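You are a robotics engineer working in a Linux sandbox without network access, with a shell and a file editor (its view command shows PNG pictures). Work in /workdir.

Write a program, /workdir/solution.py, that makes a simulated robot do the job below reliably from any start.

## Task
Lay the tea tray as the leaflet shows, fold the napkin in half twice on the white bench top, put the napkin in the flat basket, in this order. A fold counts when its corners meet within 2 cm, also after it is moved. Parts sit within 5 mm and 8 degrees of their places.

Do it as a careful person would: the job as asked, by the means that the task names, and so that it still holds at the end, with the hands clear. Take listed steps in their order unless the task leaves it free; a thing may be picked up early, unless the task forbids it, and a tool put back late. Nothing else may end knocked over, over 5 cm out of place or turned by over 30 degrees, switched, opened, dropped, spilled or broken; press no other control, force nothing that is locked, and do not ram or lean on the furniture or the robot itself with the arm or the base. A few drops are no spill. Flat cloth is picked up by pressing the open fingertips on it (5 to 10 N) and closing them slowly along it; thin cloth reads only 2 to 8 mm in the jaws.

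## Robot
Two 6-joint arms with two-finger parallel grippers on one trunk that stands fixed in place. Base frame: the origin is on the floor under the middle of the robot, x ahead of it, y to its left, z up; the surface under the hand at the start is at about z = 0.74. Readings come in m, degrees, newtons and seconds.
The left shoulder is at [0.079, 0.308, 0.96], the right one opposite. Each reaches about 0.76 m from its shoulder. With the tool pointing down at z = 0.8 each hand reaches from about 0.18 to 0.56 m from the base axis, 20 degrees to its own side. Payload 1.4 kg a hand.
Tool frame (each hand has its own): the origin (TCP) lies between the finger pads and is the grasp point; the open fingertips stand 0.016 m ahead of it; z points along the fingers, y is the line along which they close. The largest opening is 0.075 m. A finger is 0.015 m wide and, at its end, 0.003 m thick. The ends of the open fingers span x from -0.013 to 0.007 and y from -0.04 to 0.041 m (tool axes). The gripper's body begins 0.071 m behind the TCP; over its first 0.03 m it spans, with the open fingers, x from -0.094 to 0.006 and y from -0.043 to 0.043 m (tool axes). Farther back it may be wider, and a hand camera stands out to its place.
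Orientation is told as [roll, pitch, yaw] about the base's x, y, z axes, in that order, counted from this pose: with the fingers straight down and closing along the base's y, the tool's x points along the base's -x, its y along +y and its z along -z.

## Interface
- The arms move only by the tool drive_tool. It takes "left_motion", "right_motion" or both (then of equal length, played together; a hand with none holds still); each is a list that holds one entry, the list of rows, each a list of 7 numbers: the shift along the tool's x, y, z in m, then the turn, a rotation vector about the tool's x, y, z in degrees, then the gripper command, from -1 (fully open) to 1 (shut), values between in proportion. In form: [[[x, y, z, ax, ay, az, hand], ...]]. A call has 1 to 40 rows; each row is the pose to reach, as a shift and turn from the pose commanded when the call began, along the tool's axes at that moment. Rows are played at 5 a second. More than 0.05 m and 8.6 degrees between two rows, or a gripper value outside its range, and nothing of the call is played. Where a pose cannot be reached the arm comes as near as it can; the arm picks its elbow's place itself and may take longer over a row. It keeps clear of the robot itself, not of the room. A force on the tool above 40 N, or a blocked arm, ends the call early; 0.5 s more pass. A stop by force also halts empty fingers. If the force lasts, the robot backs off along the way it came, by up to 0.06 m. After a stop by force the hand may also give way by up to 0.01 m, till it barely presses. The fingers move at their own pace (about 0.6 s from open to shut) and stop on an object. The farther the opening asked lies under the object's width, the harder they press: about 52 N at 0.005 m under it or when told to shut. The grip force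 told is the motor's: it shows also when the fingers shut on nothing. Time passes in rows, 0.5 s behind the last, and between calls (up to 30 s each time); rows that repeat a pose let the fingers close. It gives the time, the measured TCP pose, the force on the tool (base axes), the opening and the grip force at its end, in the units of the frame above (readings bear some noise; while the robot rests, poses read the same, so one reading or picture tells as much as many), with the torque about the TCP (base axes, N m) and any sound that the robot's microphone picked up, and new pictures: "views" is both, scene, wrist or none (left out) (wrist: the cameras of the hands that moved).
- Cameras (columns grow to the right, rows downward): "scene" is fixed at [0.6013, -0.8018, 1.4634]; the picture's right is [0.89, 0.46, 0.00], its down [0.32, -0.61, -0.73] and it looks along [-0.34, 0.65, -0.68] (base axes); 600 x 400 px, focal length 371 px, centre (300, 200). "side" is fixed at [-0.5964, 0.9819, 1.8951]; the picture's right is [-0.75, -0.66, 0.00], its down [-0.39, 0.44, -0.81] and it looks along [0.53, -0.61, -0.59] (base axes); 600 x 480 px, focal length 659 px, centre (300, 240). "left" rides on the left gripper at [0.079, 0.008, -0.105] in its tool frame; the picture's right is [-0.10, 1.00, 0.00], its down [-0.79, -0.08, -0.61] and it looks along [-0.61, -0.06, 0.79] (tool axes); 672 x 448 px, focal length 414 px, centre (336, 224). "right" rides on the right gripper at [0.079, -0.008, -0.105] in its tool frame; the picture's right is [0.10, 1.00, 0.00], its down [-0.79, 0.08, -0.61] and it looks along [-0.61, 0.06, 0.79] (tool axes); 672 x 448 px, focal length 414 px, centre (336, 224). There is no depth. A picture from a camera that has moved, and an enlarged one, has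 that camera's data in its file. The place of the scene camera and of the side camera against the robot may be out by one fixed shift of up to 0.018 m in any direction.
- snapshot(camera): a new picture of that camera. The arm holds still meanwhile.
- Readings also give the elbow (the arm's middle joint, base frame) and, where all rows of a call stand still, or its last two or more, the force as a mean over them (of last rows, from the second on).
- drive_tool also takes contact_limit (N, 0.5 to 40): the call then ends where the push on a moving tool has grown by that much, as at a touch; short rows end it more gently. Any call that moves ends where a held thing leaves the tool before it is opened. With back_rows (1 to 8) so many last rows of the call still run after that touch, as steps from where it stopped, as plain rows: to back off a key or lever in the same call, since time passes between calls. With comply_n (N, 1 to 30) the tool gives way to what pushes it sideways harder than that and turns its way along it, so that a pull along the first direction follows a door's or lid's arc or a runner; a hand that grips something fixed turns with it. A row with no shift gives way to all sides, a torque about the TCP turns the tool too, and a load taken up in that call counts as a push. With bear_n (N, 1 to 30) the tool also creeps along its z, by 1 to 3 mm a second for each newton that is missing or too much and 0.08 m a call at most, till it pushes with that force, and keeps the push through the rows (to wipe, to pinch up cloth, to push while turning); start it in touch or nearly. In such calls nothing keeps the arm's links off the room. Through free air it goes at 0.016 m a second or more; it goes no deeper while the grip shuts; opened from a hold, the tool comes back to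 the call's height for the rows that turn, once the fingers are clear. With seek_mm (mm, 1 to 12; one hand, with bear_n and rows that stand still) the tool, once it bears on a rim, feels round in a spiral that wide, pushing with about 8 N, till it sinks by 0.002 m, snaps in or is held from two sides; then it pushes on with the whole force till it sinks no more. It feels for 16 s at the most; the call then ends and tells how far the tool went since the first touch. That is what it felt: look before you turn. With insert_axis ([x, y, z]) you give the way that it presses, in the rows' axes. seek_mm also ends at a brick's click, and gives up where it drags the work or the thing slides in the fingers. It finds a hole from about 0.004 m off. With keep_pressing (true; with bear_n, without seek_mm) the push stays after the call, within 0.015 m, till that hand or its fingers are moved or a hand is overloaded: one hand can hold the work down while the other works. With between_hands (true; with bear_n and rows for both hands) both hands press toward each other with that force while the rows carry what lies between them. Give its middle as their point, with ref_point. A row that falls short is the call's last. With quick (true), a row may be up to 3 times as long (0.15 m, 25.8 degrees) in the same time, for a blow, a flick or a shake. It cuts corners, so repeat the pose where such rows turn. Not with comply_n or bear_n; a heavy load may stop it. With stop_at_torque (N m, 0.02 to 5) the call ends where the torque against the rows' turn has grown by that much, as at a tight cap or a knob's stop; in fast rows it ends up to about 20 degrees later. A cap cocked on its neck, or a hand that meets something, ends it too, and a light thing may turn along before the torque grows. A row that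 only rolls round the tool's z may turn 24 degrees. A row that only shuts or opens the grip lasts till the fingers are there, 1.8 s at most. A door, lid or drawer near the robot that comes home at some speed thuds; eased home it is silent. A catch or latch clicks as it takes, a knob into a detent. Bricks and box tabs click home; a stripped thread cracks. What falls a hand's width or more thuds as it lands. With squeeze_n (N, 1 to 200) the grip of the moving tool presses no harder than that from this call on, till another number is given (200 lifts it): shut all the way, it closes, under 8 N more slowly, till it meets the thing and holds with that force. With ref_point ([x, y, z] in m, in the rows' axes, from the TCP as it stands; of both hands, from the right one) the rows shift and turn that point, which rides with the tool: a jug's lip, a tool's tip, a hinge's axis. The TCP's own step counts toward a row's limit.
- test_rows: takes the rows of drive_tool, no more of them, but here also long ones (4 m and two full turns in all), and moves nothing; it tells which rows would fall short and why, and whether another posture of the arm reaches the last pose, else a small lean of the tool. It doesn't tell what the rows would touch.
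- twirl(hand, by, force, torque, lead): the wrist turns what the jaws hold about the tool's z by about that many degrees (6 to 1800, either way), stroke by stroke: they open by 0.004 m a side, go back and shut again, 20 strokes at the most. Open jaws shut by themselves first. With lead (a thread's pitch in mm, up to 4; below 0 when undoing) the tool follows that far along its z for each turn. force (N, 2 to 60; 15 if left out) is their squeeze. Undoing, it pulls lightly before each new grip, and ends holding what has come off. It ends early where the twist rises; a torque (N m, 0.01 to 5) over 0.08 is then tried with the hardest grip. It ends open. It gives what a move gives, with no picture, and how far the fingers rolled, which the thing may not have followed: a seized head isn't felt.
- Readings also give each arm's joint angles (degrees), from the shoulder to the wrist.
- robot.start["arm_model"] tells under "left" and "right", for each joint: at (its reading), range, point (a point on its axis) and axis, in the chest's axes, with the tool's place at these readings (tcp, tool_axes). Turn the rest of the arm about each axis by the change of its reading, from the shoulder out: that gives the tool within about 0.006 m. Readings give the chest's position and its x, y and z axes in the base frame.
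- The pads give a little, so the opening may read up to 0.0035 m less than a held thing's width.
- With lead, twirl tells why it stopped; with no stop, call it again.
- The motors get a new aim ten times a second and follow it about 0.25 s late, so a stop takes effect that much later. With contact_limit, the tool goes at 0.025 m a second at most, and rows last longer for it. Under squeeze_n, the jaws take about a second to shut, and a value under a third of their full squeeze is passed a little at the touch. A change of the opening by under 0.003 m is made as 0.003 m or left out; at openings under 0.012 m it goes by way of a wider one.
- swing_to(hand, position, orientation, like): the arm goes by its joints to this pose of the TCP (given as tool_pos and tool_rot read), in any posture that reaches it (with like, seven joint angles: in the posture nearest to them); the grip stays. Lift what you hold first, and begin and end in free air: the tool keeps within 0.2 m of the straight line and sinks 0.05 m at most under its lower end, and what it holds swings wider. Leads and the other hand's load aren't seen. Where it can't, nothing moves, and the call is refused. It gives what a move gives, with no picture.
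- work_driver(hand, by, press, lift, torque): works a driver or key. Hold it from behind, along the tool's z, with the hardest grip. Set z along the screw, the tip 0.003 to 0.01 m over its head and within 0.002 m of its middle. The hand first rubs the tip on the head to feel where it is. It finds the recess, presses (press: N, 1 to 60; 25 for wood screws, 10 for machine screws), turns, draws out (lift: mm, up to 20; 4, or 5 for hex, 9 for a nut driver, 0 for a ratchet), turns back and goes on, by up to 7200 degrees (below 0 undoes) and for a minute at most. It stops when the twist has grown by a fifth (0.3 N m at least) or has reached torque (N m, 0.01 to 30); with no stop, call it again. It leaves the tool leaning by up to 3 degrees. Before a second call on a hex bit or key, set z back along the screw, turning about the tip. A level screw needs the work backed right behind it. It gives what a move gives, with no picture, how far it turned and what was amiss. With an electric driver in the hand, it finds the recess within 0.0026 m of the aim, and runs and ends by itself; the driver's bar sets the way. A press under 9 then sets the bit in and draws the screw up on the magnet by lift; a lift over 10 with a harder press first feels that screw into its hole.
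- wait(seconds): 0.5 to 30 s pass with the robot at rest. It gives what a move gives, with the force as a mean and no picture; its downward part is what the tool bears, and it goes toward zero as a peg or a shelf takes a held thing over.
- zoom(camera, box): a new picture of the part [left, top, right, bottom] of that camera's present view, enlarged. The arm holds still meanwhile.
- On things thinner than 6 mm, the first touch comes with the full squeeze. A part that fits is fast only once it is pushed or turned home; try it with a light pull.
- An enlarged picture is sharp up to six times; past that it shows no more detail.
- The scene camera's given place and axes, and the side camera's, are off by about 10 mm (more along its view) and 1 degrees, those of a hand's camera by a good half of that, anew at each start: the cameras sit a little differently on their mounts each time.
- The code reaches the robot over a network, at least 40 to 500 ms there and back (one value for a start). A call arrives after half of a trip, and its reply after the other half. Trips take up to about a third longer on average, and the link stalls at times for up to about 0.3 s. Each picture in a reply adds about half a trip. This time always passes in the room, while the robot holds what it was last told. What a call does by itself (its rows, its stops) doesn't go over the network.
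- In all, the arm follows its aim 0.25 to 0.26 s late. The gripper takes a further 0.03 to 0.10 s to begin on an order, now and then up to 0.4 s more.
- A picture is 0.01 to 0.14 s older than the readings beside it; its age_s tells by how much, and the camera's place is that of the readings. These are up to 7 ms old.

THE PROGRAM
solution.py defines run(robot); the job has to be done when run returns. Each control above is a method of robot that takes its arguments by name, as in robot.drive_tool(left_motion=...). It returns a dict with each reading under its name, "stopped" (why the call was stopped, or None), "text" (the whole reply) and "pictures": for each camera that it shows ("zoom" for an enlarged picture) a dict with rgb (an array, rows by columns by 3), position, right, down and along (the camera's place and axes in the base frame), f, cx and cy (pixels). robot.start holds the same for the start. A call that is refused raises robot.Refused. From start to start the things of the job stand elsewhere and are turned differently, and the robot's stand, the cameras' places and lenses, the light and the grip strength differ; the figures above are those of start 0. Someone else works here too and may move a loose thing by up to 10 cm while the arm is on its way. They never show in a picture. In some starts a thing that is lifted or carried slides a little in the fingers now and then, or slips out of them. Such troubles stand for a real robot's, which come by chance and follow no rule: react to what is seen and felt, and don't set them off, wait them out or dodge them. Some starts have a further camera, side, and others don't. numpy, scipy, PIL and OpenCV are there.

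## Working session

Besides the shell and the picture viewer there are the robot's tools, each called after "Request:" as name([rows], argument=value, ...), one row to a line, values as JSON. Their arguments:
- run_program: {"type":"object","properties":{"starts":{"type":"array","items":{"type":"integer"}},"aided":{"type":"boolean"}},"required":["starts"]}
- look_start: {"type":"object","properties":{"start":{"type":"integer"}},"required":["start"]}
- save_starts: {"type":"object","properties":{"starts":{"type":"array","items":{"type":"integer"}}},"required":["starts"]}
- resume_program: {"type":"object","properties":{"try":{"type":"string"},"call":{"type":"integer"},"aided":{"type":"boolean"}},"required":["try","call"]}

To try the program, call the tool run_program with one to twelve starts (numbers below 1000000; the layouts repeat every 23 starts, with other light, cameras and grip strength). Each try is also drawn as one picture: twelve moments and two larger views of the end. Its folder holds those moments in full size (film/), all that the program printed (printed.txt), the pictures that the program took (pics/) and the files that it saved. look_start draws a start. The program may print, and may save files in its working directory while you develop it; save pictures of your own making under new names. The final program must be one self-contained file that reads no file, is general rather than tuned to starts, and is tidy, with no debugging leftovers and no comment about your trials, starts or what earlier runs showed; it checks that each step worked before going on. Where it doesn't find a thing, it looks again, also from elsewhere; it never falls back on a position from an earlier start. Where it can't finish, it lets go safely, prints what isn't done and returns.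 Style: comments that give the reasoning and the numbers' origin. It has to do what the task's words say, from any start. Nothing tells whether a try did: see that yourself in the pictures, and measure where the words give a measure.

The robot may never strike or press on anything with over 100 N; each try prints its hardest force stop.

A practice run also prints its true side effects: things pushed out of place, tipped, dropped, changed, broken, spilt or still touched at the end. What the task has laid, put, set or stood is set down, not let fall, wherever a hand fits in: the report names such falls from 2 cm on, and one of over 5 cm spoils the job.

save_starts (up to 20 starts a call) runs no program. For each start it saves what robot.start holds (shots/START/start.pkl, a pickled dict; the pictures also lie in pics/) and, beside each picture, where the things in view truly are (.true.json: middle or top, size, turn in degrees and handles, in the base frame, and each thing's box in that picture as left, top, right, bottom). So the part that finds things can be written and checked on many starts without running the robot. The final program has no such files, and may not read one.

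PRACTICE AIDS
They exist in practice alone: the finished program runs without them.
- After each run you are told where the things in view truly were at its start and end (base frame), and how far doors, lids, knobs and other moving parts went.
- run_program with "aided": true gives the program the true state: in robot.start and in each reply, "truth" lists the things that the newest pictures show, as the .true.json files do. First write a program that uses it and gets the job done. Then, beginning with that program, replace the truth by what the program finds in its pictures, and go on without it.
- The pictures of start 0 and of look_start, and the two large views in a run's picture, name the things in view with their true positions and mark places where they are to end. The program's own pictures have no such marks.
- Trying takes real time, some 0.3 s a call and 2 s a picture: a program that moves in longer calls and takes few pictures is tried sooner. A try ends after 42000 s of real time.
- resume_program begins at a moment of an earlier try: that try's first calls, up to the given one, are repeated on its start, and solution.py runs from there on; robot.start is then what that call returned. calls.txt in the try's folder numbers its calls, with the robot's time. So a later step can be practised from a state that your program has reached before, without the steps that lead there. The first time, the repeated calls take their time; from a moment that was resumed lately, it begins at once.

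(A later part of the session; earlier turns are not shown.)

```bash
cd /workdir && for s in 236 245 248 252 256 261; do echo == $s; grep -E " (strip|hang|over|drawn|apex|lower|down|low|packet|gripped|entry|in|done|basket) " runs/047_start$s/trace.txt | cut -c1-150; done; cat t125.py
```

```text
== 236
84 down [3.6,2.4,1.] [0.4,-0.5,-0.1]
125 STOP stopped in row 6 (right hand): the held thing left the tool; the commanded pose is now the measured one []
167 down [0.1,0.4,0.7] [0.6,-0.8,1.6]
198 down [1.9,0.8,9.5] [-2.1,-0.4,1.3]
224 down [0.9,-0.5,0.2] [-0.2,-0.1,1.4]
252 down [0.3,0.9,0.2] [0.3,0.,3.2]
281 down [-0.1,-0.2,2.4] [0.6,0.5,4.7]
321 down [-0.2,-0.2,0.7] [-1.2,-0.3,0.9]
351 down [1.8,3.5,2.3] [-0.8,-0.2,-0.3]
381 down [0.,-0.7,0.6] [0.3,0.8,3.4]
408 down [0.7,0.8,1.2] [-1.4,-1.5,0.1]
437 down [1.1,0.,2.9] [-3.7,-0.1,4.8]
500 strip [298,148,2] [294,144,1] [-4,140,1] [0,139,2] 74.9 74.9 
530 hang [38,116,22] [31,129,32] [7,149,317] [12,140,313] 2.2 2.2 
532 over [-40,116,23] [-51,128,32] [-74,149,317] [-69,140,313] 2.2 2.2 
533 drawn [-20,115,1] [-25,122,2] [28,150,252] [35,141,248] 2.2 2.2 
534 apex [-18,119,1] [-23,123,2] [133,151,159] [138,142,155] 2.2 2.2 
538 lower [-15,120,1] [-19,124,2] [37,133,100] [43,124,98] seen [-17,120,0] off 1
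539 down [3,1,-14] [-3,5,-13] [-3,1,14] [4,-7,13] at [-15,120,15] MAX 29 2.2 2.2 
542 low [3,0,-11] [-2,4,-9] [-4,1,10] [3,-6,9] at [-16,120,12] MAX 22 2.2 20.2 
550 packet [5,-3,-1] [0,1,0] [-10,1,0] [5,0,2] at [-2,143,2] MAX 15 74.9 74.9 149
572 gripped [2,-3,-1] [-1,1,0] [-9,3,0] [8,0,2] at [2,143,2] MAX 17 74.9 2.9 
574 entry [-1,-1,-1] [1,4,0] [-1,10,0] [1,-13,2] at [126,233,2] MAX 23 74.9 2.5 
576 in [0,1,-1] [2,2,0] [0,10,0] [-1,-13,2] at [62,50,6] MAX 22 74.9 2.5 
587 basket [-2,1,-1] [0,2,0] [2,9,0] [0,-12,2] at [66,52,6] MAX 21 74.9 74.9 
== 245
84 down [1.9,0.4,1.] [1.7,0.2,1.4]
112 down [0.9,2.,-0.2] [1.7,1.6,0.5]
140 down [2.9,0.6,9.6] [0.,-1.2,0.9]
184 down [-1.4,-0.7,-0.1] [-0.2,0.2,1.9]
215 down [0.3,0.2,1.] [1.1,0.8,2.9]
245 down [2.8,-0.9,1.] [-1.8,1.9,0.9]
271 down [-0.8,0.2,0.3] [-0.5,-0.7,2.]
298 down [-0.2,-0.4,1.9] [0.,0.5,3.6]
325 down [-0.6,-1.2,0.7] [-2.6,-2.7,-0.5]
354 down [0.7,0.4,0.3] [-0.2,0.6,1.8]
382 down [0.8,0.7,1.] [-0.5,0.5,0.8]
407 down [0.5,0.3,0.5] [0.6,-0.4,1.2]
465 strip [305,140,2] [302,134,1] [1,149,1] [5,144,2] 75.1 74.8 
487 hang [62,133,34] [45,132,39] [8,150,316] [13,140,315] 2.0 2.0 
489 over [-35,139,34] [-56,133,37] [-73,152,312] [-68,140,312] 2.0 2.0 
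490 drawn [18,147,1] [10,148,1] [30,152,251] [35,141,251] 2.0 2.0 
491 apex [12,155,1] [3,152,3] [132,152,155] [137,141,154] 2.0 2.0 
493 lower [12,155,1] [3,152,2] [57,153,99] [62,142,99] seen [5,149,0] off 4
494 down [2,2,-15] [-7,0,-13] [0,4,14] [5,-7,14] at [8,152,16] MAX 30 2.0 2.0 
497 low [4,5,-10] [-6,2,-8] [-2,2,9] [4,-9,9] at [5,146,11] MAX 23 2.0 19.7 
507 packet [6,4,-1] [-4,0,-1] [-7,1,0] [5,-4,1] at [9,152,2] MAX 13 75.1 75.1 151
527 gripped [3,6,-1] [-6,3,-1] [-9,0,-1] [12,-9,2] at [13,153,2] MAX 23 75.1 2.6 
529 entry [7,-3,-1] [3,7,-1] [-1,10,0] [-9,-14,2] at [157,201,2] MAX 25 75.1 2.3 
531 in [5,3,-1] [3,6,-1] [-2,10,0] [-6,-18,2] at [76,29,6] MAX 28 75.1 2.3 
542 basket [4,2,-1] [4,5,-1] [-1,10,0] [-7,-18,2] at [76,29,6] MAX 28 75.1 75.1 
== 248
98 down [-0.1,-0.7,1.1] [0.5,0.,1.6]
123 down [-0.8,-1.1,-0.5] [0.4,-0.4,1.6]
154 down [0.4,0.2,9.6] [1.,-0.7,2.4]
169 drawn [1.466,0.31,1.467] [6.5,-2.4,0.4]
207 down [0.6,0.7,1.3] [1.1,-0.6,1.5]
235 down [2.2,-0.8,-0.3] [0.6,0.4,1.6]
258 down [0.5,-1.,0.9] [-1.2,1.5,2.]
286 down [1.9,1.9,0.1] [-0.4,-1.,1.7]
311 down [-0.8,-0.5,-0.5] [-0.5,-1.2,1.8]
343 down [0.8,1.,2.] [0.9,2.5,1.6]
365 down [-1.2,0.5,0.1] [-0.1,-0.9,2.]
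396 down [-0.4,-0.1,2.8] [0.2,-0.6,3.7]
454 strip [301,148,2] [298,145,1] [-5,148,1] [0,143,2] 75.0 74.7 
480 hang [10,111,16] [5,109,21] [12,152,297] [15,141,298] 2.0 2.0 
482 over [-52,105,14] [-58,108,20] [-69,155,301] [-65,144,301] 2.0 2.0 
483 drawn [-16,110,1] [-24,112,2] [26,155,232] [30,144,233] 2.0 2.0 
484 apex [-21,115,1] [-30,114,2] [133,154,140] [135,143,142] 2.0 2.0 
488 lower [-16,116,1] [-26,116,2] [32,134,86] [36,124,86] seen [-19,114,0] off 3
489 down [-2,-1,-13] [-11,0,-12] [7,6,12] [7,-5,12] at [-14,118,14] MAX 30 2.0 2.0 
492 low [1,-2,-9] [-8,-2,-7] [3,7,8] [4,-4,8] at [-20,112,10] MAX 20 2.0 20.2 
500 packet [8,0,-7] [-1,2,-6] [-6,4,6] [-1,-6,6] at [10,152,8] MAX 19 74.7 74.6 154
520 gripped [8,1,-5] [-2,2,-4] [-9,3,3] [3,-6,7] at [17,152,6] MAX 18 74.7 2.6 
522 entry [1,-4,-2] [-2,5,-2] [0,14,-1] [1,-14,5] at [134,223,3] MAX 28 74.7 2.3 
524 in [0,-4,-2] [-2,5,-2] [1,12,-2] [0,-13,6] at [55,47,3] MAX 26 74.7 2.3 
535 basket [0,-4,-2] [-2,5,-2] [2,12,-2] [0,-12,6] at [56,49,3] MAX 25 74.7 74.6 
== 252
86 down [1.,-0.5,2.6] [-0.3,0.1,0.5]
108 down [1.6,1.5,1.5] [-0.7,-0.4,1.8]
139 down [0.9,0.1,10.4] [0.1,-0.4,1.4]
161 down [0.8,1.,1.2] [2.,1.5,-0.5]
187 down [0.8,-0.8,1.5] [0.2,-0.1,1.9]
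217 down [0.6,0.3,-0.1] [0.8,-0.7,0.1]
241 down [14.2,3.7,10.7] [0.6,0.3,8.5]
271 down [1.8,-0.4,1.5] [-3.5,0.7,4.2]
296 down [-0.9,0.9,1.] [-1.8,-0.7,2.1]
327 down [0.3,0.2,1.4] [-0.3,0.8,1.9]
384 down [0.4,0.5,1.3] [-0.2,-0.1,1.1]
421 strip [300,157,2] [296,154,1] [-5,152,1] [-1,148,2] 74.5 74.7 
443 hang [57,128,28] [41,137,35] [10,155,302] [14,143,305] 1.9 1.9 
445 over [-41,123,27] [-41,128,34] [-70,157,305] [-66,145,307] 1.9 1.9 
446 drawn [1,134,1] [-7,136,1] [32,157,243] [36,146,245] 1.9 1.9 
447 apex [0,140,1] [-8,139,2] [131,157,143] [135,147,146] 1.9 1.9 
449 lower [3,141,1] [-4,141,2] [57,156,89] [61,145,91] seen [0,135,0] off 5
450 down [-4,-1,-14] [-10,-1,-13] [7,7,13] [7,-5,14] at [7,142,15] MAX 31 1.9 1.9 
453 low [2,1,-8] [-6,0,-8] [0,5,8] [4,-6,8] at [-2,135,9] MAX 19 1.9 19.9 
461 packet [9,2,-1] [2,1,-1] [-10,3,-1] [-1,-5,3] at [9,156,2] MAX 18 74.5 75.0 151
482 gripped [7,2,-1] [0,2,-1] [-11,3,-1] [5,-7,4] at [12,155,2] MAX 19 74.5 2.2 
484 entry [0,-6,-1] [0,2,-1] [3,14,-1] [-3,-10,2] at [156,211,2] MAX 24 74.5 2.2 
486 in [-7,-3,-1] [-4,7,0] [7,12,1] [3,-15,1] at [71,41,6] MAX 27 74.5 2.2 
502 packet [3,-7,-1] [-6,-4,0] [-12,8,1] [15,3,1] at [12,161,6] MAX 27 74.5 75.0 160
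520 packet [3,-7,-1] [-6,-4,0] [-12,8,1] [15,3,1] at [11,162,6] MAX 27 74.5 75.0 160
538 packet [3,-7,-1] [-6,-4,0] [-12,8,1] [15,3,1] at [11,162,6] MAX 27 74.5 75.0 161
546 PRINT Not done: putting the napkin in the basket. 
551 basket [-7,-3,-1] [-4,6,0] [8,12,1] [3,-15,1] at [72,41,6] MAX 27 74.5 75.0 
== 256
107 down [0.8,0.2,4.3] [1.6,1.4,5.2]
134 down [0.5,0.6,1.] [-1.5,-1.6,2.]
161 down [-0.4,0.,12.5] [0.7,0.4,4.5]
186 down [0.5,0.7,0.3] [-1.6,0.2,2.5]
216 down [0.3,-0.4,3.2] [-1.4,0.6,4.2]
249 down [-0.3,0.6,3.7] [5.4,0.1,4.4]
284 down [0.1,0.5,2.9] [1.8,-1.6,4.6]
320 down [1.5,0.3,5.] [1.6,0.3,4.5]
356 down [1.1,-1.3,5.4] [-0.8,2.1,13.4]
382 down [-0.2,0.7,0.3] [0.3,0.6,0.5]
414 down [0.7,-0.1,2.7] [-1.9,1.2,12.]
440 down [1.8,0.6,1.7] [-2.,-3.3,1.6]
472 down [1.4,-0.1,4.6] [-1.5,-0.7,8.1]
532 strip [302,150,2] [299,147,1] [-5,143,1] [0,141,2] 75.0 74.8 
561 hang [54,124,26] [42,130,31] [8,154,308] [11,142,309] 2.0 1.8 
563 over [-34,123,25] [-37,128,31] [-71,154,311] [-67,142,311] 2.0 1.8 
564 drawn [-5,118,1] [-20,123,1] [31,155,248] [35,142,247] 2.0 2.0 
565 apex [-9,125,1] [-21,124,3] [133,157,153] [137,145,152] 2.0 2.0 
569 lower [-6,125,1] [-18,125,3] [39,139,96] [42,128,96] seen [-12,122,0] off 3
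570 down [1,0,-15] [-11,0,-13] [4,6,14] [6,-6,14] at [-7,125,16] MAX 32 2.0 1.8 
573 low [5,2,-11] [-6,2,-7] [0,4,9] [1,-8,9] at [-12,118,12] MAX 22 2.0 19.8 
581 packet [11,1,-1] [-1,1,-1] [-10,3,-1] [0,-6,2] at [9,153,2] MAX 21 74.8 75.0 152
599 gripped [11,3,-1] [0,2,-1] [-11,4,-1] [0,-9,2] at [15,154,2] MAX 21 74.8 2.4 
601 entry [2,-12,-1] [4,1,-1] [4,11,-1] [-10,1,2] at [161,205,2] MAX 23 74.8 2.4 
603 in [0,-16,-1] [3,1,-1] [4,13,-1] [-7,1,2] at [81,30,6] MAX 29 74.8 2.2 
619 packet [15,1,-1] [-2,3,0] [-13,3,-1] [0,-7,2] at [17,155,6] MAX 28 74.8 74.8 156
635 packet [15,1,-1] [-2,3,0] [-13,3,-1] [0,-7,2] at [16,156,6] MAX 28 74.8 74.8 154
651 packet [15,1,-1] [-2,3,0] [-13,3,-1] [0,-7,2] at [16,155,6] MAX 28 74.8 74.8 154
657 PRINT Not done: putting the napkin in the basket. 
662 basket [-1,-15,-1] [3,2,0] [5,13,-1] [-6,1,2] at [85,32,6] MAX 28 74.8 74.8 
== 261
82 down [0.3,-0.2,0.4] [0.3,0.,-0.1]
111 down [2.2,2.4,2.1] [0.,0.2,1.4]
140 down [-0.1,0.6,9.1] [0.1,-0.3,1.5]
165 down [0.4,1.2,0.3] [-1.1,-0.3,-0.4]
193 down [0.4,0.2,1.1] [0.,0.9,0.8]
219 down [-1.6,1.1,0.1] [-3.2,0.5,1.9]
248 down [1.2,0.6,-0.8] [-1.8,-0.1,0.9]
277 down [1.3,1.2,2.1] [-1.8,-1.1,1.6]
305 down [1.2,1.6,3.5] [0.4,0.1,1.]
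333 down [0.9,-0.9,1.6] [0.9,0.3,1.6]
360 down [2.,0.4,-0.2] [-0.3,0.6,1.]
389 down [1.1,-1.6,2.4] [0.3,-0.5,5.2]
416 down [0.1,0.1,2.7] [-0.5,0.4,4.3]
457 strip [302,156,2] [298,154,1] [-4,154,1] [0,146,2] 74.9 74.9 
485 hang [23,132,21] [18,129,26] [8,162,298] [14,148,302] 2.2 1.8 
487 over [-50,128,24] [-63,122,29] [-70,162,306] [-66,147,309] 2.2 1.8 
488 drawn [22,153,1] [5,150,1] [32,159,242] [36,145,245] 2.2 1.8 
489 apex [15,156,1] [0,150,2] [134,161,147] [138,147,150] 2.2 1.8 
491 lower [17,155,1] [3,151,2] [57,160,91] [62,146,94] seen [5,147,0] off 8
492 down [8,3,-11] [-6,-1,-10] [-4,6,8] [3,-7,13] at [8,152,12] MAX 25 2.2 1.8 
495 low [8,3,-7] [-6,-2,-6] [-5,6,3] [3,-7,9] at [6,148,8] MAX 20 2.2 19.4 
505 packet [9,1,-1] [-5,-4,-1] [-6,6,-1] [3,-3,2] at [9,154,2] MAX 15 74.9 74.9 152
526 gripped [6,2,-1] [-7,-3,-1] [-4,5,-1] [5,-4,2] at [11,157,2] MAX 14 74.9 2.5 
528 entry [5,-4,-1] [0,8,-1] [2,4,0] [-7,-8,1] at [155,223,2] MAX 17 74.9 2.2 
530 in [1,2,-1] [0,5,-1] [4,4,0] [-6,-11,2] at [78,35,6] MAX 18 74.9 2.5 
541 basket [1,2,-1] [0,4,-1] [5,5,0] [-6,-11,2] at [78,35,6] MAX 18 74.9 74.9 
import sys,glob,re
from dev_util import *
exec(open('lib.py').read()); trace=lambda *a:None
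# radial/tangential corner offsets about the right fingertips for the stow stages
def armof(L,side):
    a=Arm(L['start'],side); a.offset,a.shift,a.mount,a.mount_axes=L['cal'][side]; return a
for d in sorted(glob.glob(f'runs/{sys.argv[1]}_start*')):
    L=loadlog(d[5:]); a=armof(L,'right'); rows=[l.split() for l in open(d+'/trace.txt')]
    print(d[-3:]); ref=None
    for w in rows:
        if len(w)>2 and w[1] in('gripped','entry','in'):
            n=int(w[0]); todo=[(w[1],n)]
            if w[1]=='gripped': todo=[('before',n-20),('gripped',n),('lift',n+1)]
            if w[1]=='in': todo=[('over',n-1),('in',n)]
            for lab,k in todo:
                e=L['log'][(n if lab=='before' else k)-1]; a.read(e['last']); tip=a.tips()
                t=[t for t in L['log'][k-1]['last'].get('truth',[]) if t['name']=='napkin']
                if not t: continue
                C=np.array(t[0]['own_corners'])[[2,1,0,3]]; m=C.mean(0); r=unit(at_height(m-tip,0)); tt=cross(UP,r)
                print('  %-8s'%lab,'dist %3.0f az %4.0f'%(apart(m,tip)*1e3,np.degrees(heading(r))),'tipz %2.0f'%((tip[2]-BENCH)*1e3),'rad',((C-m)@r*1e3).round().astype(int),'tan',((C-m)@tt*1e3).round().astype(int),'max %d'%(cdist(C,C).max()*1e3),'gap %.1f'%(a.gap*1e3),'top %d'%((t[0]['top_z']-BENCH)*1e3))
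```

```bash
cd /workdir && cat exp/zc.py exp/zd.py exp/ze.py | cut -c1-220; ls runs | tr '\n' ' ' | cut -c1-3000
```

```text
USE='100 101 102 103 104 106 107 108 109 111 112 21'.split()
VAR=[(20,.064,22,74),(38,.052,18,74),(38,.06,23,74),(30,.056,20,35)]
def choose(k):
    global DEPTH,PACKET_GAP,ALONG,LEAN
    LEAN,PACKET_GAP,DEPTH,ALONG=VAR[k%4]; trace('VARIANT',k%4,*VAR[k%4])
@guarded
def run(robot,room,n):
    i=USE.index(n) if n in USE else 0; choose(i)
    robot.tag='flat'; cloth=find_napkin(room,at_height(nap(robot).mean(0),BENCH),BENCH+.001); robot.tag=''; PICS[0]=False
    strip=first_fold(room,cloth)
    robot.tag='strip'; cloth=find_napkin(room,strip.at(152,74),BENCH+.005); robot.tag=''; seen=cloth.near_left(strip.way); probe('strip',seen)
    spot=lay_spot(room)
    packet=second_fold(room,seen,spot); PICS[0]=True; right=room.body.right
    for k in range(3):
        choose(i+k)
        robot.tag='packetview'; cloth=find_napkin(room,packet.at(76,74),BENCH+.006); robot.tag=''; packet=cloth.near_left(packet.way); trace('size',np.round(cloth.size,3))
        if k==2: break
        crease=packet.local(cloth.hem(packet.at(100,ALONG),packet.u))[0]; probe('packet',packet,crease)
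        stages=plan_stow(Planner(room),packet,crease=crease).stages
        if not stages: trace('no plan'); continue
        grip=stages[0][0]; trace('tilt',round(np.degrees(grip.tilt)))
        try: take_crease(room,grip,PACKET_GAP)
        except Trouble as e: trace(e)
        probe('gripped',packet)
        up=grip.shifted(.04*UP)._replace(lean=rad(40)); move(room,[[up]],.008); probe('down',packet)
        end=grip.shifted(.009*UP+.012*packet.u)._replace(lean=rad(25)); move(room,[[up.shifted(.01*packet.u)],[end]],.008)
        let_go(room,[end],.04); move(room,[raised([right.pinch],.03)]); probe('done',packet)
    stow(room,cloth,packet.way); room.park(room.body.right); probe('basket',basket_sheet(room)); picture('basket',room.basket.place)
    robot.tag='basketview'; list(looks_at(room,room.basket.place,[0],0,.36))
USE='100 101 102 103 104 106 107 108 109 111 112 21'.split()
# pin, lean, gap, start depth, end depth, along
VAR=[(1,35,.075,10,10,40),(1,35,.075,6,16,40),(0,35,.064,-30,12,40),(1,48,.064,13,14,40)]
def choose(k):
    global PIN,LEAN,PACKET_GAP,START,BITE_DEPTH,BITE_ALONG
    PIN,LEAN,PACKET_GAP,START,BITE_DEPTH,BITE_ALONG=VAR[k%len(VAR)]; trace('VARIANT',k%len(VAR),*VAR[k%len(VAR)])
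def short_of(pinch,by): return pinch.opened(PACKET_GAP).shifted(-by*flat(pinch.way))
def scoop_company(pinch):
    beside=short_of(pinch,max(BITE_DEPTH+20,BITE_DEPTH-START)/1e3)
    return [short_of(pinch,(BITE_DEPTH-START)/1e3),beside,beside.shifted(.04*UP)]
def plan_stow(planner, packet, limit=np.inf, crease=152):
    (left,right), way_in, leeway = planner.gauges, lane(planner.room), ((), (-10, 10), (10, 20, -10, -20), ())
    pin=Station(packet.pinch(left,40,72,4,-90,30,0,0),((15,-15,30,-30),(-10,10),(),()),.07,lambda p:raised([p],.04))
    grip = packet.pinch(right, crease - BITE_DEPTH, BITE_ALONG, 1, 90, LEAN, 0, 90)
    stages = [[pin,Station(grip, ((), (), (10, -10, -20), ()), PACKET_GAP, scoop_company)],
                [Station(packet.pinch(right, crease - BITE_DEPTH + 8, BITE_ALONG, 22, 90, 35, 0, 90), leeway)]]
    stages += [[Station(way_in.pinch(right, 0, v, z, SLANT, lean, 0, 90), leeway)] for v, z, lean in INTO_BASKET]
    return planner.arrange(stages, limit)
def take_packet(room,packet,pin,grip):
    left,right=room.body.arms
    start,beside,above=scoop_company(grip)
    if PIN: room.park(right); hover(room,pin.shifted(.04*UP),.07)
    else: room.park(left)
    hover(room,above,PACKET_GAP)
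    LOG[0].tag='above'; check_unmoved(room,right); LOG[0].tag=''
    move(room,[raised([beside],.008)]); room.body.settle([right],.001,3)
    move(room,[raised([beside],-.007)]*2,.004); feel_bench(right,beside.tips[2]-grip.tips[2])
    move(room,[raised([beside],.005),raised([start],.002)],.005); room.body.settle([right],.001,2)
    probe('entry',packet); picture('slid',None,right)
    if PIN:
        move(room,[raised([pin],.012),raised([pin],-.004)],.005); press(room,[pin._replace(tips=at_height(pin.tips,BENCH))],7); probe('down',packet); trace('pin force',np.round(left.force,1))
    change_jaws(room,[grip.opened(.012)],.012); probe('low',packet); picture('closing',None,right)
    shut(room,[grip]); probe('gripped',packet); picture('shut',None,right)
    if PIN:
        move(room,[raised([pin],.04)],.008); room.park(left)
@guarded
def run(robot,room,n):
    i=USE.index(n) if n in USE else 0; choose(i); PICS[0]=False; TRUST[0]=1e9; right=room.body.right
    room.napkin=Sheet(at_height(nap(robot).mean(0),BENCH),0.)
    globals()['was_moved']=lambda room,thing:False
    fold_napkin(room)
    for k in range(3):
        packet=room.cloth.near_left(room.napkin.way)
        crease=packet.local(room.cloth.hem(packet.at(100,BITE_ALONG),packet.u))[0]; probe('packet',packet,crease)
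        plan=plan_stow(Planner(room),packet,crease=crease); stages=plan.stages
        if not stages: trace('no plan'); return
        pin,grip=stages[0]; trace('cost',round(plan.cost,1),'pin',np.degrees([pin.way-packet.way,pin.lean]).round(),'tilt',round(np.degrees(grip.tilt)))
        take_packet(room,packet,pin,grip)
        if k==2: break
        move(room,stages[1:2],.008); up=stages[1][0].shifted(.025*UP+.015*packet.u); move(room,[[up]],.008); probe('in',packet)
        end=grip.shifted(.009*UP+.02*packet.u)._replace(lean=rad(25)); move(room,[[end]],.008)
        let_go(room,[end],.04); move(room,[raised([right.pinch],.03)]); probe('done',packet)
        find_napkin(room,BENCH+.005)
    move(room,stages[1:2],.008); move(room,stages[2:3],.01); probe('entry',basket_sheet(room))
    move(room,stages[3:-1]); move(room,stages[-1:],.008); probe('in',basket_sheet(room)); let_go(room,stages[-1],.04)
    room.park(right); probe('basket',basket_sheet(room)); robot.tag='basketview'; list(looks_at(room,room.basket.place,[0],0,.36))
USE='230 232 235 236 239 242 244 245 247 250 210 211'.split()
# depth, along
VAR=[(20,40),(30,76),(30,40),(20,76)]
def choose(k):
    global PACKET_GAP,BITE_DEPTH,BITE_ALONG,SLANT
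    BITE_DEPTH,BITE_ALONG=VAR[k%len(VAR)]; PACKET_GAP=(BITE_DEPTH+28)/1e3; SLANT=round(.85*np.degrees(np.arctan2(76-BITE_ALONG,76-BITE_DEPTH))); trace('VARIANT',k%len(VAR),*VAR[k%len(VAR)])
@guarded
def run(robot,room,n):
    i=USE.index(n) if n in USE else 0; choose(i+3); PICS[0]=False; TRUST[0]=1e9; right=room.body.right
    room.napkin=Sheet(at_height(nap(robot).mean(0),BENCH),0.)
    globals()['was_moved']=lambda room,thing:False
    fold_napkin(room)
    for k in range(4):
        choose(i+k)
        packet=PROBE[0]=room.cloth.near_left(room.napkin.way)
        crease=packet.local(room.cloth.hem(packet.at(100,BITE_ALONG),packet.u))[0]; probe('packet',packet,crease)
        plan=plan_stow(Planner(room),packet,crease=crease); stages=plan.stages
        if not stages: trace('no plan'); return
        pin=stages[0][0]; trace('cost',round(plan.cost,1),'tilt',round(np.degrees(pin.tilt)))
        room.park(room.body.left)
        try: take_packet(room,pin)
        except Trouble as e:
            trace('EMPTY',e); probe('gripped',packet); set_cloth_down(room); back_off(room); find_napkin(room,BENCH+.005); continue
        probe('gripped',packet); trace('tips',*fmt(packet.local(right.tips())-packet.local(pin.tips)))
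        if k<2: picture('shut',None,right); picture('shut',packet.at(140,60,10))
        move(room,stages[1:2],.008)
        if k==3: break
        up=stages[1][0].shifted(.025*UP+.015*packet.u); move(room,[[up]],.008); probe('in',packet)
        if k<2: picture('up',packet.at(140,60,10))
        end=pin.shifted(.006*UP+.025*packet.u)._replace(lean=rad(25)); move(room,[[end]],.008)
        let_go(room,[end],.04); move(room,[raised([right.pinch],.03)]); probe('done',packet)
        find_napkin(room,BENCH+.005)
    move(room,stages[2:3],.01); probe('entry',basket_sheet(room))
    move(room,stages[3:-1]); move(room,stages[-1:],.008); probe('in',basket_sheet(room)); let_go(room,stages[-1],.04)
    room.park(right); probe('basket',basket_sheet(room)); robot.tag='basketview'; list(looks_at(room,room.basket.place,[0],0,.36))
003_start0 004_start0 005_start0 006_start1 007_start2 007_start3 007_start4 008_start1 008_start7 009_start0 009_start16 009_start3 010_start0 010_start16 010_start3 011_start3 012_start0 012_start11 012_start14 012_start15 012_start18 012_start19 012_start2 012_start20 012_start21 012_start6 012_start8 012_start9 013_start0 013_start19 013_start6 014_start100 014_start101 014_start102 014_start103 014_start104 014_start105 014_start106 014_start107 014_start108 014_start109 014_start111 014_start112 015_start100 015_start101 015_start102 015_start103 015_start104 015_start106 015_start107 015_start108 015_start109 015_start111 015_start112 015_start2 016_start104 016_start109 017_start100 017_start101 017_start102 017_start103 017_start104 017_start106 017_start107 017_start108 017_start109 017_start111 017_start112 017_start2 018_start100 018_start101 018_start102 018_start103 018_start104 018_start106 018_start107 018_start108 018_start109 018_start111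 018_start112 018_start2 019_start102 019_start103 020_start100 020_start101 020_start103 020_start106 021_start106 022_start100 022_start101 022_start102 022_start103 022_start107 022_start108 022_start109 022_start111 023_start100 023_start102 023_start107 023_start111 024_start100 024_start102 024_start103 024_start111 025_start100 025_start102 025_start103 025_start111 026_start100 026_start102 026_start103 026_start111 027_start0 027_start103 027_start104 027_start108 027_start111 027_start112 027_start18 027_start21 028_start100 028_start102 028_start103 028_start104 028_start106 028_start108 028_start11 028_start111 028_start112 028_start19 028_start21 028_start8 029_start0 029_start100 029_start102 029_start103 029_start108 029_start11 029_start111 029_start19 029_start2 029_start21 029_start6 029_start8 030_start0 030_start100 030_start102 030_start103 030_start108 030_start11 030_start111 030_start15 030_start19 030_start2 030_start21 030_start8 031_start100 031_start101 031_start102 031_start103 031_start104 031_start111 031_start19 031_start20 032_start111 033_start100 033_start101 033_start102 033_start103 033_start104 033_start108 033_start11 033_start111 033_start19 033_start20 034_start100 034_start101 034_start102 034_start103 034_start104 034_start108 034_start11 034_start111 034_start19 034_start20 035_start100 035_start101 035_start102 035_start103 035_start104 035_start108 035_start109 035_start11 035_start111 035_start19 035_start2 035_start8 036_start100 036_start102 036_start103 036_start104 036_start108 036_start109 036_start11 036_start111 036_start14 036_start19 036_start2 036_start8 037_start100 037_start101 037_start103 037_start104 037_start106 037_start108 037_start109 037_start111 037_start2 037_start20 037_start6 037_start8 038_start100 038_start101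 038_start102 038_start103 038_start104 038_start106 038_start107 038_start108 038_start109 038_start111 038_start112 038_start21 039_start100 039_start101 039_start102 039_start103 039_start104 039_start106 039_start1
```

```bash
cd /workdir && python3 t108.py 046 | cut -c1-200 | head -90
```

```text
209 u/28/5   17 43[12 -7] | dow +0,+0;+0,+0 low -3,+0;+2,+0 don +0,+0;+0,+0 m16
209 v/28/5   16 43[9 -7] | dow +0,+0;+0,+0 low +5,+2;-6,-7 don +1,+3;+2,+6 m17
209 stow     17 43[15 -2] | gri +5,-1;-1,-0 g11.0 m20  ent 22 in 22 bas 22
209 u/6/4    22 43[22 -2] | dow +0,+0;+0,+0 low -20,-6;+8,+4 don +3,+1;-1,+0 m19
209 uv/3/4   19 43[5 -7] | dow +0,+0;+0,+0 low +1,-1;+0,-1 low -4,+14;+0,+1 don +4,-1;-0,+0 m23
210 u/20/5   11 43[9 -7] | dow +0,+0;+0,+0 low -9,-4;+4,+2 don +6,+0;-4,+0 m11
210 v/20/5   11 43[ 5 -11] | dow +0,+1;+0,-1 low +2,+10;+1,-5 don +0,-8;+0,+5 m11
210 stow     11 43[8 -7] | gri +3,-2;+0,-3 g2.5 m15  ent 15 in 15 bas 14
210 uv/10/7  14 43[13 -7] | dow -1,-1;+1,+2 low -13,-1;+2,+2 low +1,+0;-0,+0 don +0,-1;+0,+0 m27
210 diag/3/4 27 43[ 0 -10] | dow +0,+0;+0,+0 low +0,+0;+0,+0 don -1,+0;+0,+0 m27
212 corner/18/35 14 43[8 -8] | EMPTY
212 stow     14 43[9 -8] | EMPTY
212 stow     14 43[9 -8] | EMPTY
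212 stow     14 43[10 -8] | EMPTY STOP GAVE
230 u/20/5   11 43[7 -9] | dow +0,+0;+0,+0 low -5,-2;+4,+2 don +2,+0;-4,-0 m11
230 v/20/5   11 43[ 4 -11] | no
230 stow     11 43[ 4 -11] | gri +6,+2;-1,-7 g3.0 m15  ent 15 in 12 bas 13
230 diag/3/4 13 43[11 -7] | dow +0,+0;+0,+0 low -11,+1;+7,+1 don +1,+0;+0,+0 m15
230 diag/10/4 15 43[1 -6] | dow +1,-2;-0,+0 low -2,+5;+0,-0 don +0,-1;+0,+2 m13
232 corner/12/35 17 43[10 -9] | gri +1,+2;-2,-0 g1.7 m18  in +0,+0;-0,-2 don +1,+1;-0,+0 m19
232 stow     19 43[12 -9] | gri +0,+1;+0,-2 g11.6 m18  ent 20 in 24 bas 24
232 diag/3/4 24 43[19 -6] | dow -1,-1;+1,+1 low -17,+5;+16,-3 don +0,-1;+0,-0 m22
232 diag/3/7 22 43[1 -3] | dow -1,-1;-0,+2 low +0,+4;+0,-0 don +1,-1;-0,+1 m20
235 u/28/5   12 43[8 -9] | dow +0,+0;+0,+0 low -3,-1;+2,+2 don +1,+0;-6,-2 m12
235 v/28/5   12 43[ 5 -10] | dow +0,+0;-2,+0 low +2,+6;-1,+1 don +1,+0;+2,+2 m13
235 stow     13 43[8 -4] | gri +25,+2;-2,-2 g2.2 m33  ent 42 in 38 bas 37
235 uv/3/4   37 43[38 -1] | dow -1,+0;+1,-0 low -29,-3;+10,+2 low -4,+3;+0,-0 don +0,+0;+0,+0 m25
235 diag/3/7 25 43[4 -1] | dow +0,-2;+0,+1 low +6,+3;-1,-1 don +1,-1;+0,-1 m23
239 corner/18/35 14 43[ 8 -10] | EMPTY
239 stow     13 43[8 -9] | gri +19,+1;-2,-4 g2.2 m28  ent 33 in 36 bas 36
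239 uv/3/4   36 43[35 -8] | dow +0,+0;+0,+0 low -34,-3;+6,+0 low +2,+3;-1,+2 don +2,-1;+1,-0 m21
239 uv/10/7  21 43[5 -9] | dow +0,+2;+0,-1 low -2,-2;+0,+0 low +4,+8;+0,-6 don +0,+1;+0,-1 m19
242 u/20/8   13 43[12 -6] | dow +0,+0;+0,+0 low -8,-4;+8,+2 don +3,+2;-6,-1 m12
242 v/20/8   12 43[7 -8] | dow -2,-1;+2,+1 low +2,+7;-2,+0 don +2,-5;-1,+2 m13
242 stow     13 43[9 -7] | gri +13,-2;+1,-3 g2.0 m23  ent 26 in 27 bas 27
242 diag/10/4 27 43[26 -8] | dow +0,+0;+0,+0 low -19,-2;+9,+2 don -2,+3;+0,+0 m23
242 uv/10/7  23 43[5 -7] | dow -1,+0;-0,+0 low +0,+0;+0,+0 low +1,+2;+0,-1 don +4,+1;+0,+0 m21
245 corner/12/25 15 43[13 -8] | EMPTY
245 stow     29 43[28 -7] | gri +0,-2;-0,+1 g2.0 m29  ent 33 in 37 bas 35
245 diag/10/4 35 43[35 -3] | dow +0,+0;+0,+0 low -31,+6;+4,+7 don +1,+0;+0,+0 m36
245 u/6/4    36 43[5 3] | dow +0,+0;+0,+0 low +3,-1;-0,+0 don -1,+1;-0,+0 m35
247 u/28/8   12 43[5 -9] | dow +0,+0;+0,+0 low -2,-3;+4,+2 don -1,+1;-6,-1 m15
247 v/28/8   15 43[ 2 -11] | dow +0,+0;+0,+0 low +3,+10;-0,-1 don -2,-6;+1,+6 m13
247 stow     13 43[3 -7] | gri +14,-2;-1,-2 g1.8 m19  ent 31 in 38 bas 38
247 diag/3/7 38 43[38  1] | dow +0,+0;+0,+0 low -25,-1;+11,+4 don +0,+0;+0,+0 m24
247 u/6/4    24 43[13  0] | dow +0,+0;+0,+0 low +0,-2;+0,+0 don +0,+2;+0,+0 m24
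250 corner/18/25 16 43[15 -4] | gri +14,+0;-3,+2 g2.4 m29  in +0,+5;-2,-2 don -1,+2;-0,-0 m28
250 stow     28 43[29 -4] | gri +6,-1;+1,-2 g1.8 m35  ent 39 in 40 bas 38
250 diag/3/7 38 43[38 -7] | dow +0,+0;+0,+0 low -26,+1;+8,+2 don +0,+2;+0,-1 m26
250 diag/3/4 26 43[12 -4] | dow +1,+0;-1,+0 low +1,+2;+1,+0 don +1,+0;+0,+0 m24
```

```bash
cd /workdir && python3 t108.py 043 | cut -c1-200 | head -60; cat t108.py
```

```text
100 1/35/0.075/10/10/40 20 43[20 -4] | ent 19 dow 19 low 22 gri 21 STOP GAVE
101 1/35/0.075/6/16/40 11 43[3 -7] | ent 11 dow 11 low 12 gri 12 in 14 don 13
101 1/35/0.075/6/16/40 13 43[11 -8] | ent 13 dow 13 low 12 gri 13 in 14 don 16
101 1/35/0.075/6/16/40 16 43[12 -7] | ent 16 dow 16 low 16 gri 17 STOP GAVE
102 0/35/0.064/-30/12/40 13 43[5 -9] | ent 13 low 13 gri 13 in 13 don 13
102 0/35/0.064/-30/12/40 13 43[ 8 -10] | ent 13 low 13 gri 13 in 14 don 14
102 0/35/0.064/-30/12/40 14 43[ 7 -10] | ent 14 low 13 gri 13 ent 15 in 16 bas 16
103 1/48/0.064/13/14/40 13 43[10 -7] | ent 12 dow 12 low 12 gri 18 in 24 don 20
103 1/48/0.064/13/14/40 20 43[19 -7] | ent 20 dow 20 low 20 gri 21 in 29 don 29
103 1/48/0.064/13/14/40 29 43[29 -5] | ent 30 dow 29 low 29 gri 29 ent 31 in 33 bas 32
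104 1/35/0.075/10/10/40 10 43[7 -8] | ent 10 dow 10 low 10 gri 12 in 13 don 13
104 1/35/0.075/10/10/40 13 43[9 -7] | ent 13 dow 12 low 13 gri 14 in 15 don 17
104 1/35/0.075/10/10/40 17 43[11 -6] | ent 17 dow 18 low 18 gri 21 STOP GAVE
106 1/35/0.075/6/16/40 11 43[8 -9] | ent 10 dow 11 low 11 gri 11 STOP GAVE
107 0/35/0.064/-30/12/40 19 43[9 -6] | ent 19 low 20 gri 20 in 19 don 20
107 0/35/0.064/-30/12/40 20 43[8 -7] | ent 20 low 20 gri 20 in 21 don 21
107 0/35/0.064/-30/12/40 21 43[10 -8] | ent 21 low 21 gri 20 ent 20 in 19 bas 19
108 1/48/0.064/13/14/40 11 43[8 -8] | ent 11 dow 10 low 10 gri 12 in 15 don 14
108 1/48/0.064/13/14/40 14 43[11 -8] | ent 15 dow 14 low 14 gri 15 STOP GAVE
109 1/35/0.075/10/10/40 11 43[9 -8] | ent 11 dow 11 low 11 gri 13 in 20 don 20
109 1/35/0.075/10/10/40 20 43[12 -6] | ent 20 dow 20 low 20 gri 20 in 24 don 28
109 1/35/0.075/10/10/40 28 43[13 -7] | ent 28 dow 27 low 28 gri 29 ent 28 in 29 bas 31
111 1/35/0.075/6/16/40 15 43[7 -8] | ent 16 dow 15 low 15 gri 14 in 19 don 18
111 1/35/0.075/6/16/40 18 43[9 -7] | ent 17 dow 17 low 17 gri 17 in 22 don 24
111 1/35/0.075/6/16/40 24 43[10 -7] | ent 24 dow 25 low 25 gri 24 ent 26 in 29 bas 30
112 0/35/0.064/-30/12/40 12 43[ 7 -10] | ent 12 low 12 gri 13 in 14 don 15
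112 0/35/0.064/-30/12/40 15 43[11 -10] | ent 15 low 15 gri 15 in 15 don 14
112 0/35/0.064/-30/12/40 14 43[11 -9] | ent 14 low 14 gri 16 ent 15 in 19 bas 18
t21 1/48/0.064/13/14/40  9 43[8 -5] | ent 9 dow 9 low 10 gri 12 in 19 don 17
t21 1/48/0.064/13/14/40 17 43[17 -4] | ent 18 dow 18 low 18 gri 18 STOP GAVE
import glob,re,sys,numpy as np
# per stow cycle: L4-mean(L1..L3) and L3-mean(L1,L2) change by phase
def parse(l):
    v=[list(map(int,m.split(','))) for m in re.findall(r'\[(-?\d+,-?\d+,-?\d+)\]',l)]
    return np.array(v[:4]),np.array(v[4]),int(re.search(r'MAX (\d+)',l)[1]),l.split('MAX')[1].split()[2]
for run in sys.argv[1:]:
  for d in sorted(glob.glob(f'runs/{run}_start*')):
    on=False; row=''; var=''
    for l in open(d+'/trace.txt'):
        w=l.split()
        if len(w)<2: continue
        if w[1]=='VARIANT': var='/'.join(w[3:])
        if w[1]=='packet' and 'MAX' in l:
            if row: print(row)
            P,at0,m,g=parse(l); on=True; prev=P; row=f"{d[-3:]} {var:8s} {m:2d} 43{(P[3]-P[2])[:2]}".replace('[ ','[')+' |'
        elif on and w[1] in('down','low','gripped','in','done','entry','basket') and 'MAX' in l:
            P,at,m,g=parse(l)
            if w[1]=='entry' or 'ent' in row: row+=f' {w[1][:3]} {m}'; continue
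            D=P-prev; prev=P; a=(D[3]-D[2])[:2]; b=(D[2]-D[:2].mean(0))[:2]
            row+=f" {w[1][:3]} {a[0]:+d},{a[1]:+d};{b[0]:+.0f},{b[1]:+.0f}"+(f' g{g} m{m} ' if w[1]=='gripped' else f' m{m}' if w[1]=='done' else '')
        elif on and w[1] in('EMPTY','GAVE','STOP','no'): row+=' '+w[1]
    if row: print(row)
```

```bash
cd /workdir && python3 t108.py 044 | cut -c1-200 | head -40; for s in 235 239 242 247 250; do echo == $s; grep -E " (basket|VARIANT|travel|done|packet) " runs/046_start$s/trace.txt | tail -9 | cut -c1-120 | grep -v VARIANT; done
```

```text
230          25 43[23 12] | gri +2,-2;+1,+1 g1.8 m26  ent 28 in 32 bas 31
232          26 43[ 1 -15] | gri +2,-2;+3,+0 g1.7 m28  ent 28 in 28 bas 29
235          21 43[12 -7] |
235          20 43[13 -7] | gri -1,-1;-0,+2 g0.7 m20  ent 20 in 20
235          20 43[13 -7] |
235          19 43[13 -7] | bas -14,-8;+9,+14
236          15 43[10 -10] |
236          15 43[10 -9] |
236          14 43[10 -10] |
236          15 43[11 -8] | bas -13,-6;+12,+3
239          14 43[3 -9] | gri +10,-3;-5,-5 g2.0 m18  ent 19 in 28 bas 28
250          14 43[7 -8] | gri +12,-1;+0,+2 g1.7 m21  ent 31 in 45 bas 44
== 235
125 basket [-4,1,-1] [-4,7,-1] [4,15,0] [3,-23,1] at [75,43,6] MAX 37 74.7 40.3 
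129 packet [-1,-4,-1] [-7,-4,-1] [-15,4,0] [23,3,1] at [-43,75,6] MAX 37 74.7 75.1 
129 travel -74 16
145 done [-1,-6,-8] [-1,-4,-5] [-1,5,-1] [3,4,15] at [-99,65,13] MAX 25 74.7 0.0 
147 packet [-1,-6,-8] [-1,-4,-5] [-1,5,-1] [3,4,15] at [-99,65,13] MAX 25 74.7 75.1 
147 travel 1 25
159 done [-3,-5,-6] [-2,-3,-5] [-3,5,-1] [8,4,12] at [-97,91,11] MAX 23 74.7 0.0 
== 239
114 basket [-4,3,-1] [-3,8,0] [7,12,1] [-1,-23,1] at [86,39,6] MAX 36 75.0 40.3 
116 packet [-3,-4,-1] [-8,-3,0] [-12,7,1] [23,-1,1] at [-39,86,6] MAX 36 75.0 75.0 
116 travel -78 9
128 done [-1,-5,-6] [-1,-3,-5] [-1,8,-3] [4,-1,15] at [-101,70,11] MAX 21 75.0 0.0 
132 packet [-1,-5,-6] [-1,-3,-5] [-1,8,-3] [4,-1,15] at [-101,70,11] MAX 21 75.0 75.0 
132 travel -4 31
150 done [-2,-2,-5] [-2,-3,-4] [-2,2,-3] [5,2,13] at [-100,99,10] MAX 19 75.0 0.0 
== 242
131 basket [2,0,-1] [2,4,0] [2,11,0] [-6,-15,2] at [82,47,6] MAX 27 75.0 40.3 
135 packet [0,2,-1] [-4,2,0] [-11,2,0] [15,-6,2] at [-47,82,6] MAX 27 75.0 75.0 
135 travel -69 25
148 done [-2,0,-7] [-1,1,-6] [-1,3,-4] [4,-4,16] at [-103,88,12] MAX 23 75.0 0.0 
152 packet [-2,0,-7] [-1,1,-6] [-1,3,-4] [4,-4,16] at [-103,88,12] MAX 23 75.0 75.0 
152 travel -2 17
169 done [-3,0,-6] [-2,0,-5] [-2,2,-4] [7,-2,14] at [-102,100,11] MAX 21 75.0 0.0 
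== 247
125 basket [-2,0,-1] [-7,8,-1] [4,15,-1] [5,-23,2] at [60,48,6] MAX 38 74.9 40.0 
129 packet [0,-2,-1] [-8,-7,-1] [-15,4,-1] [23,5,2] at [-48,60,6] MAX 38 74.9 74.9 
129 travel -70 28
143 done [-3,-3,-5] [-3,-10,-4] [-3,6,-3] [10,6,11] at [-104,81,9] MAX 24 74.9 0.0 
147 packet [-3,-3,-5] [-3,-10,-4] [-3,6,-3] [10,6,11] at [-104,81,9] MAX 24 74.9 74.9 
147 travel -2 9
161 done [-3,-3,-5] [-3,-10,-4] [-3,6,-3] [10,6,11] at [-104,81,9] MAX 24 74.9 0.0 
== 250
140 basket [-4,3,-1] [-1,8,-1] [6,14,0] [-1,-24,2] at [79,56,6] MAX 38 75.0 40.2 
142 packet [-3,-4,-1] [-8,-1,-1] [-14,6,0] [24,-1,2] at [-56,79,6] MAX 38 75.0 75.0 
142 travel -62 16
157 done [-3,-6,-6] [-2,-1,-6] [-3,6,-4] [9,2,16] at [-106,81,11] MAX 26 75.0 0.0 
159 packet [-3,-6,-6] [-2,-1,-6] [-3,6,-4] [9,2,16] at [-106,81,11] MAX 26 75.0 74.7 
159 travel 3 11
170 done [-4,-7,-5] [-3,-2,-5] [-4,5,-3] [11,3,12] at [-105,91,10] MAX 24 75.0 0.0 
```

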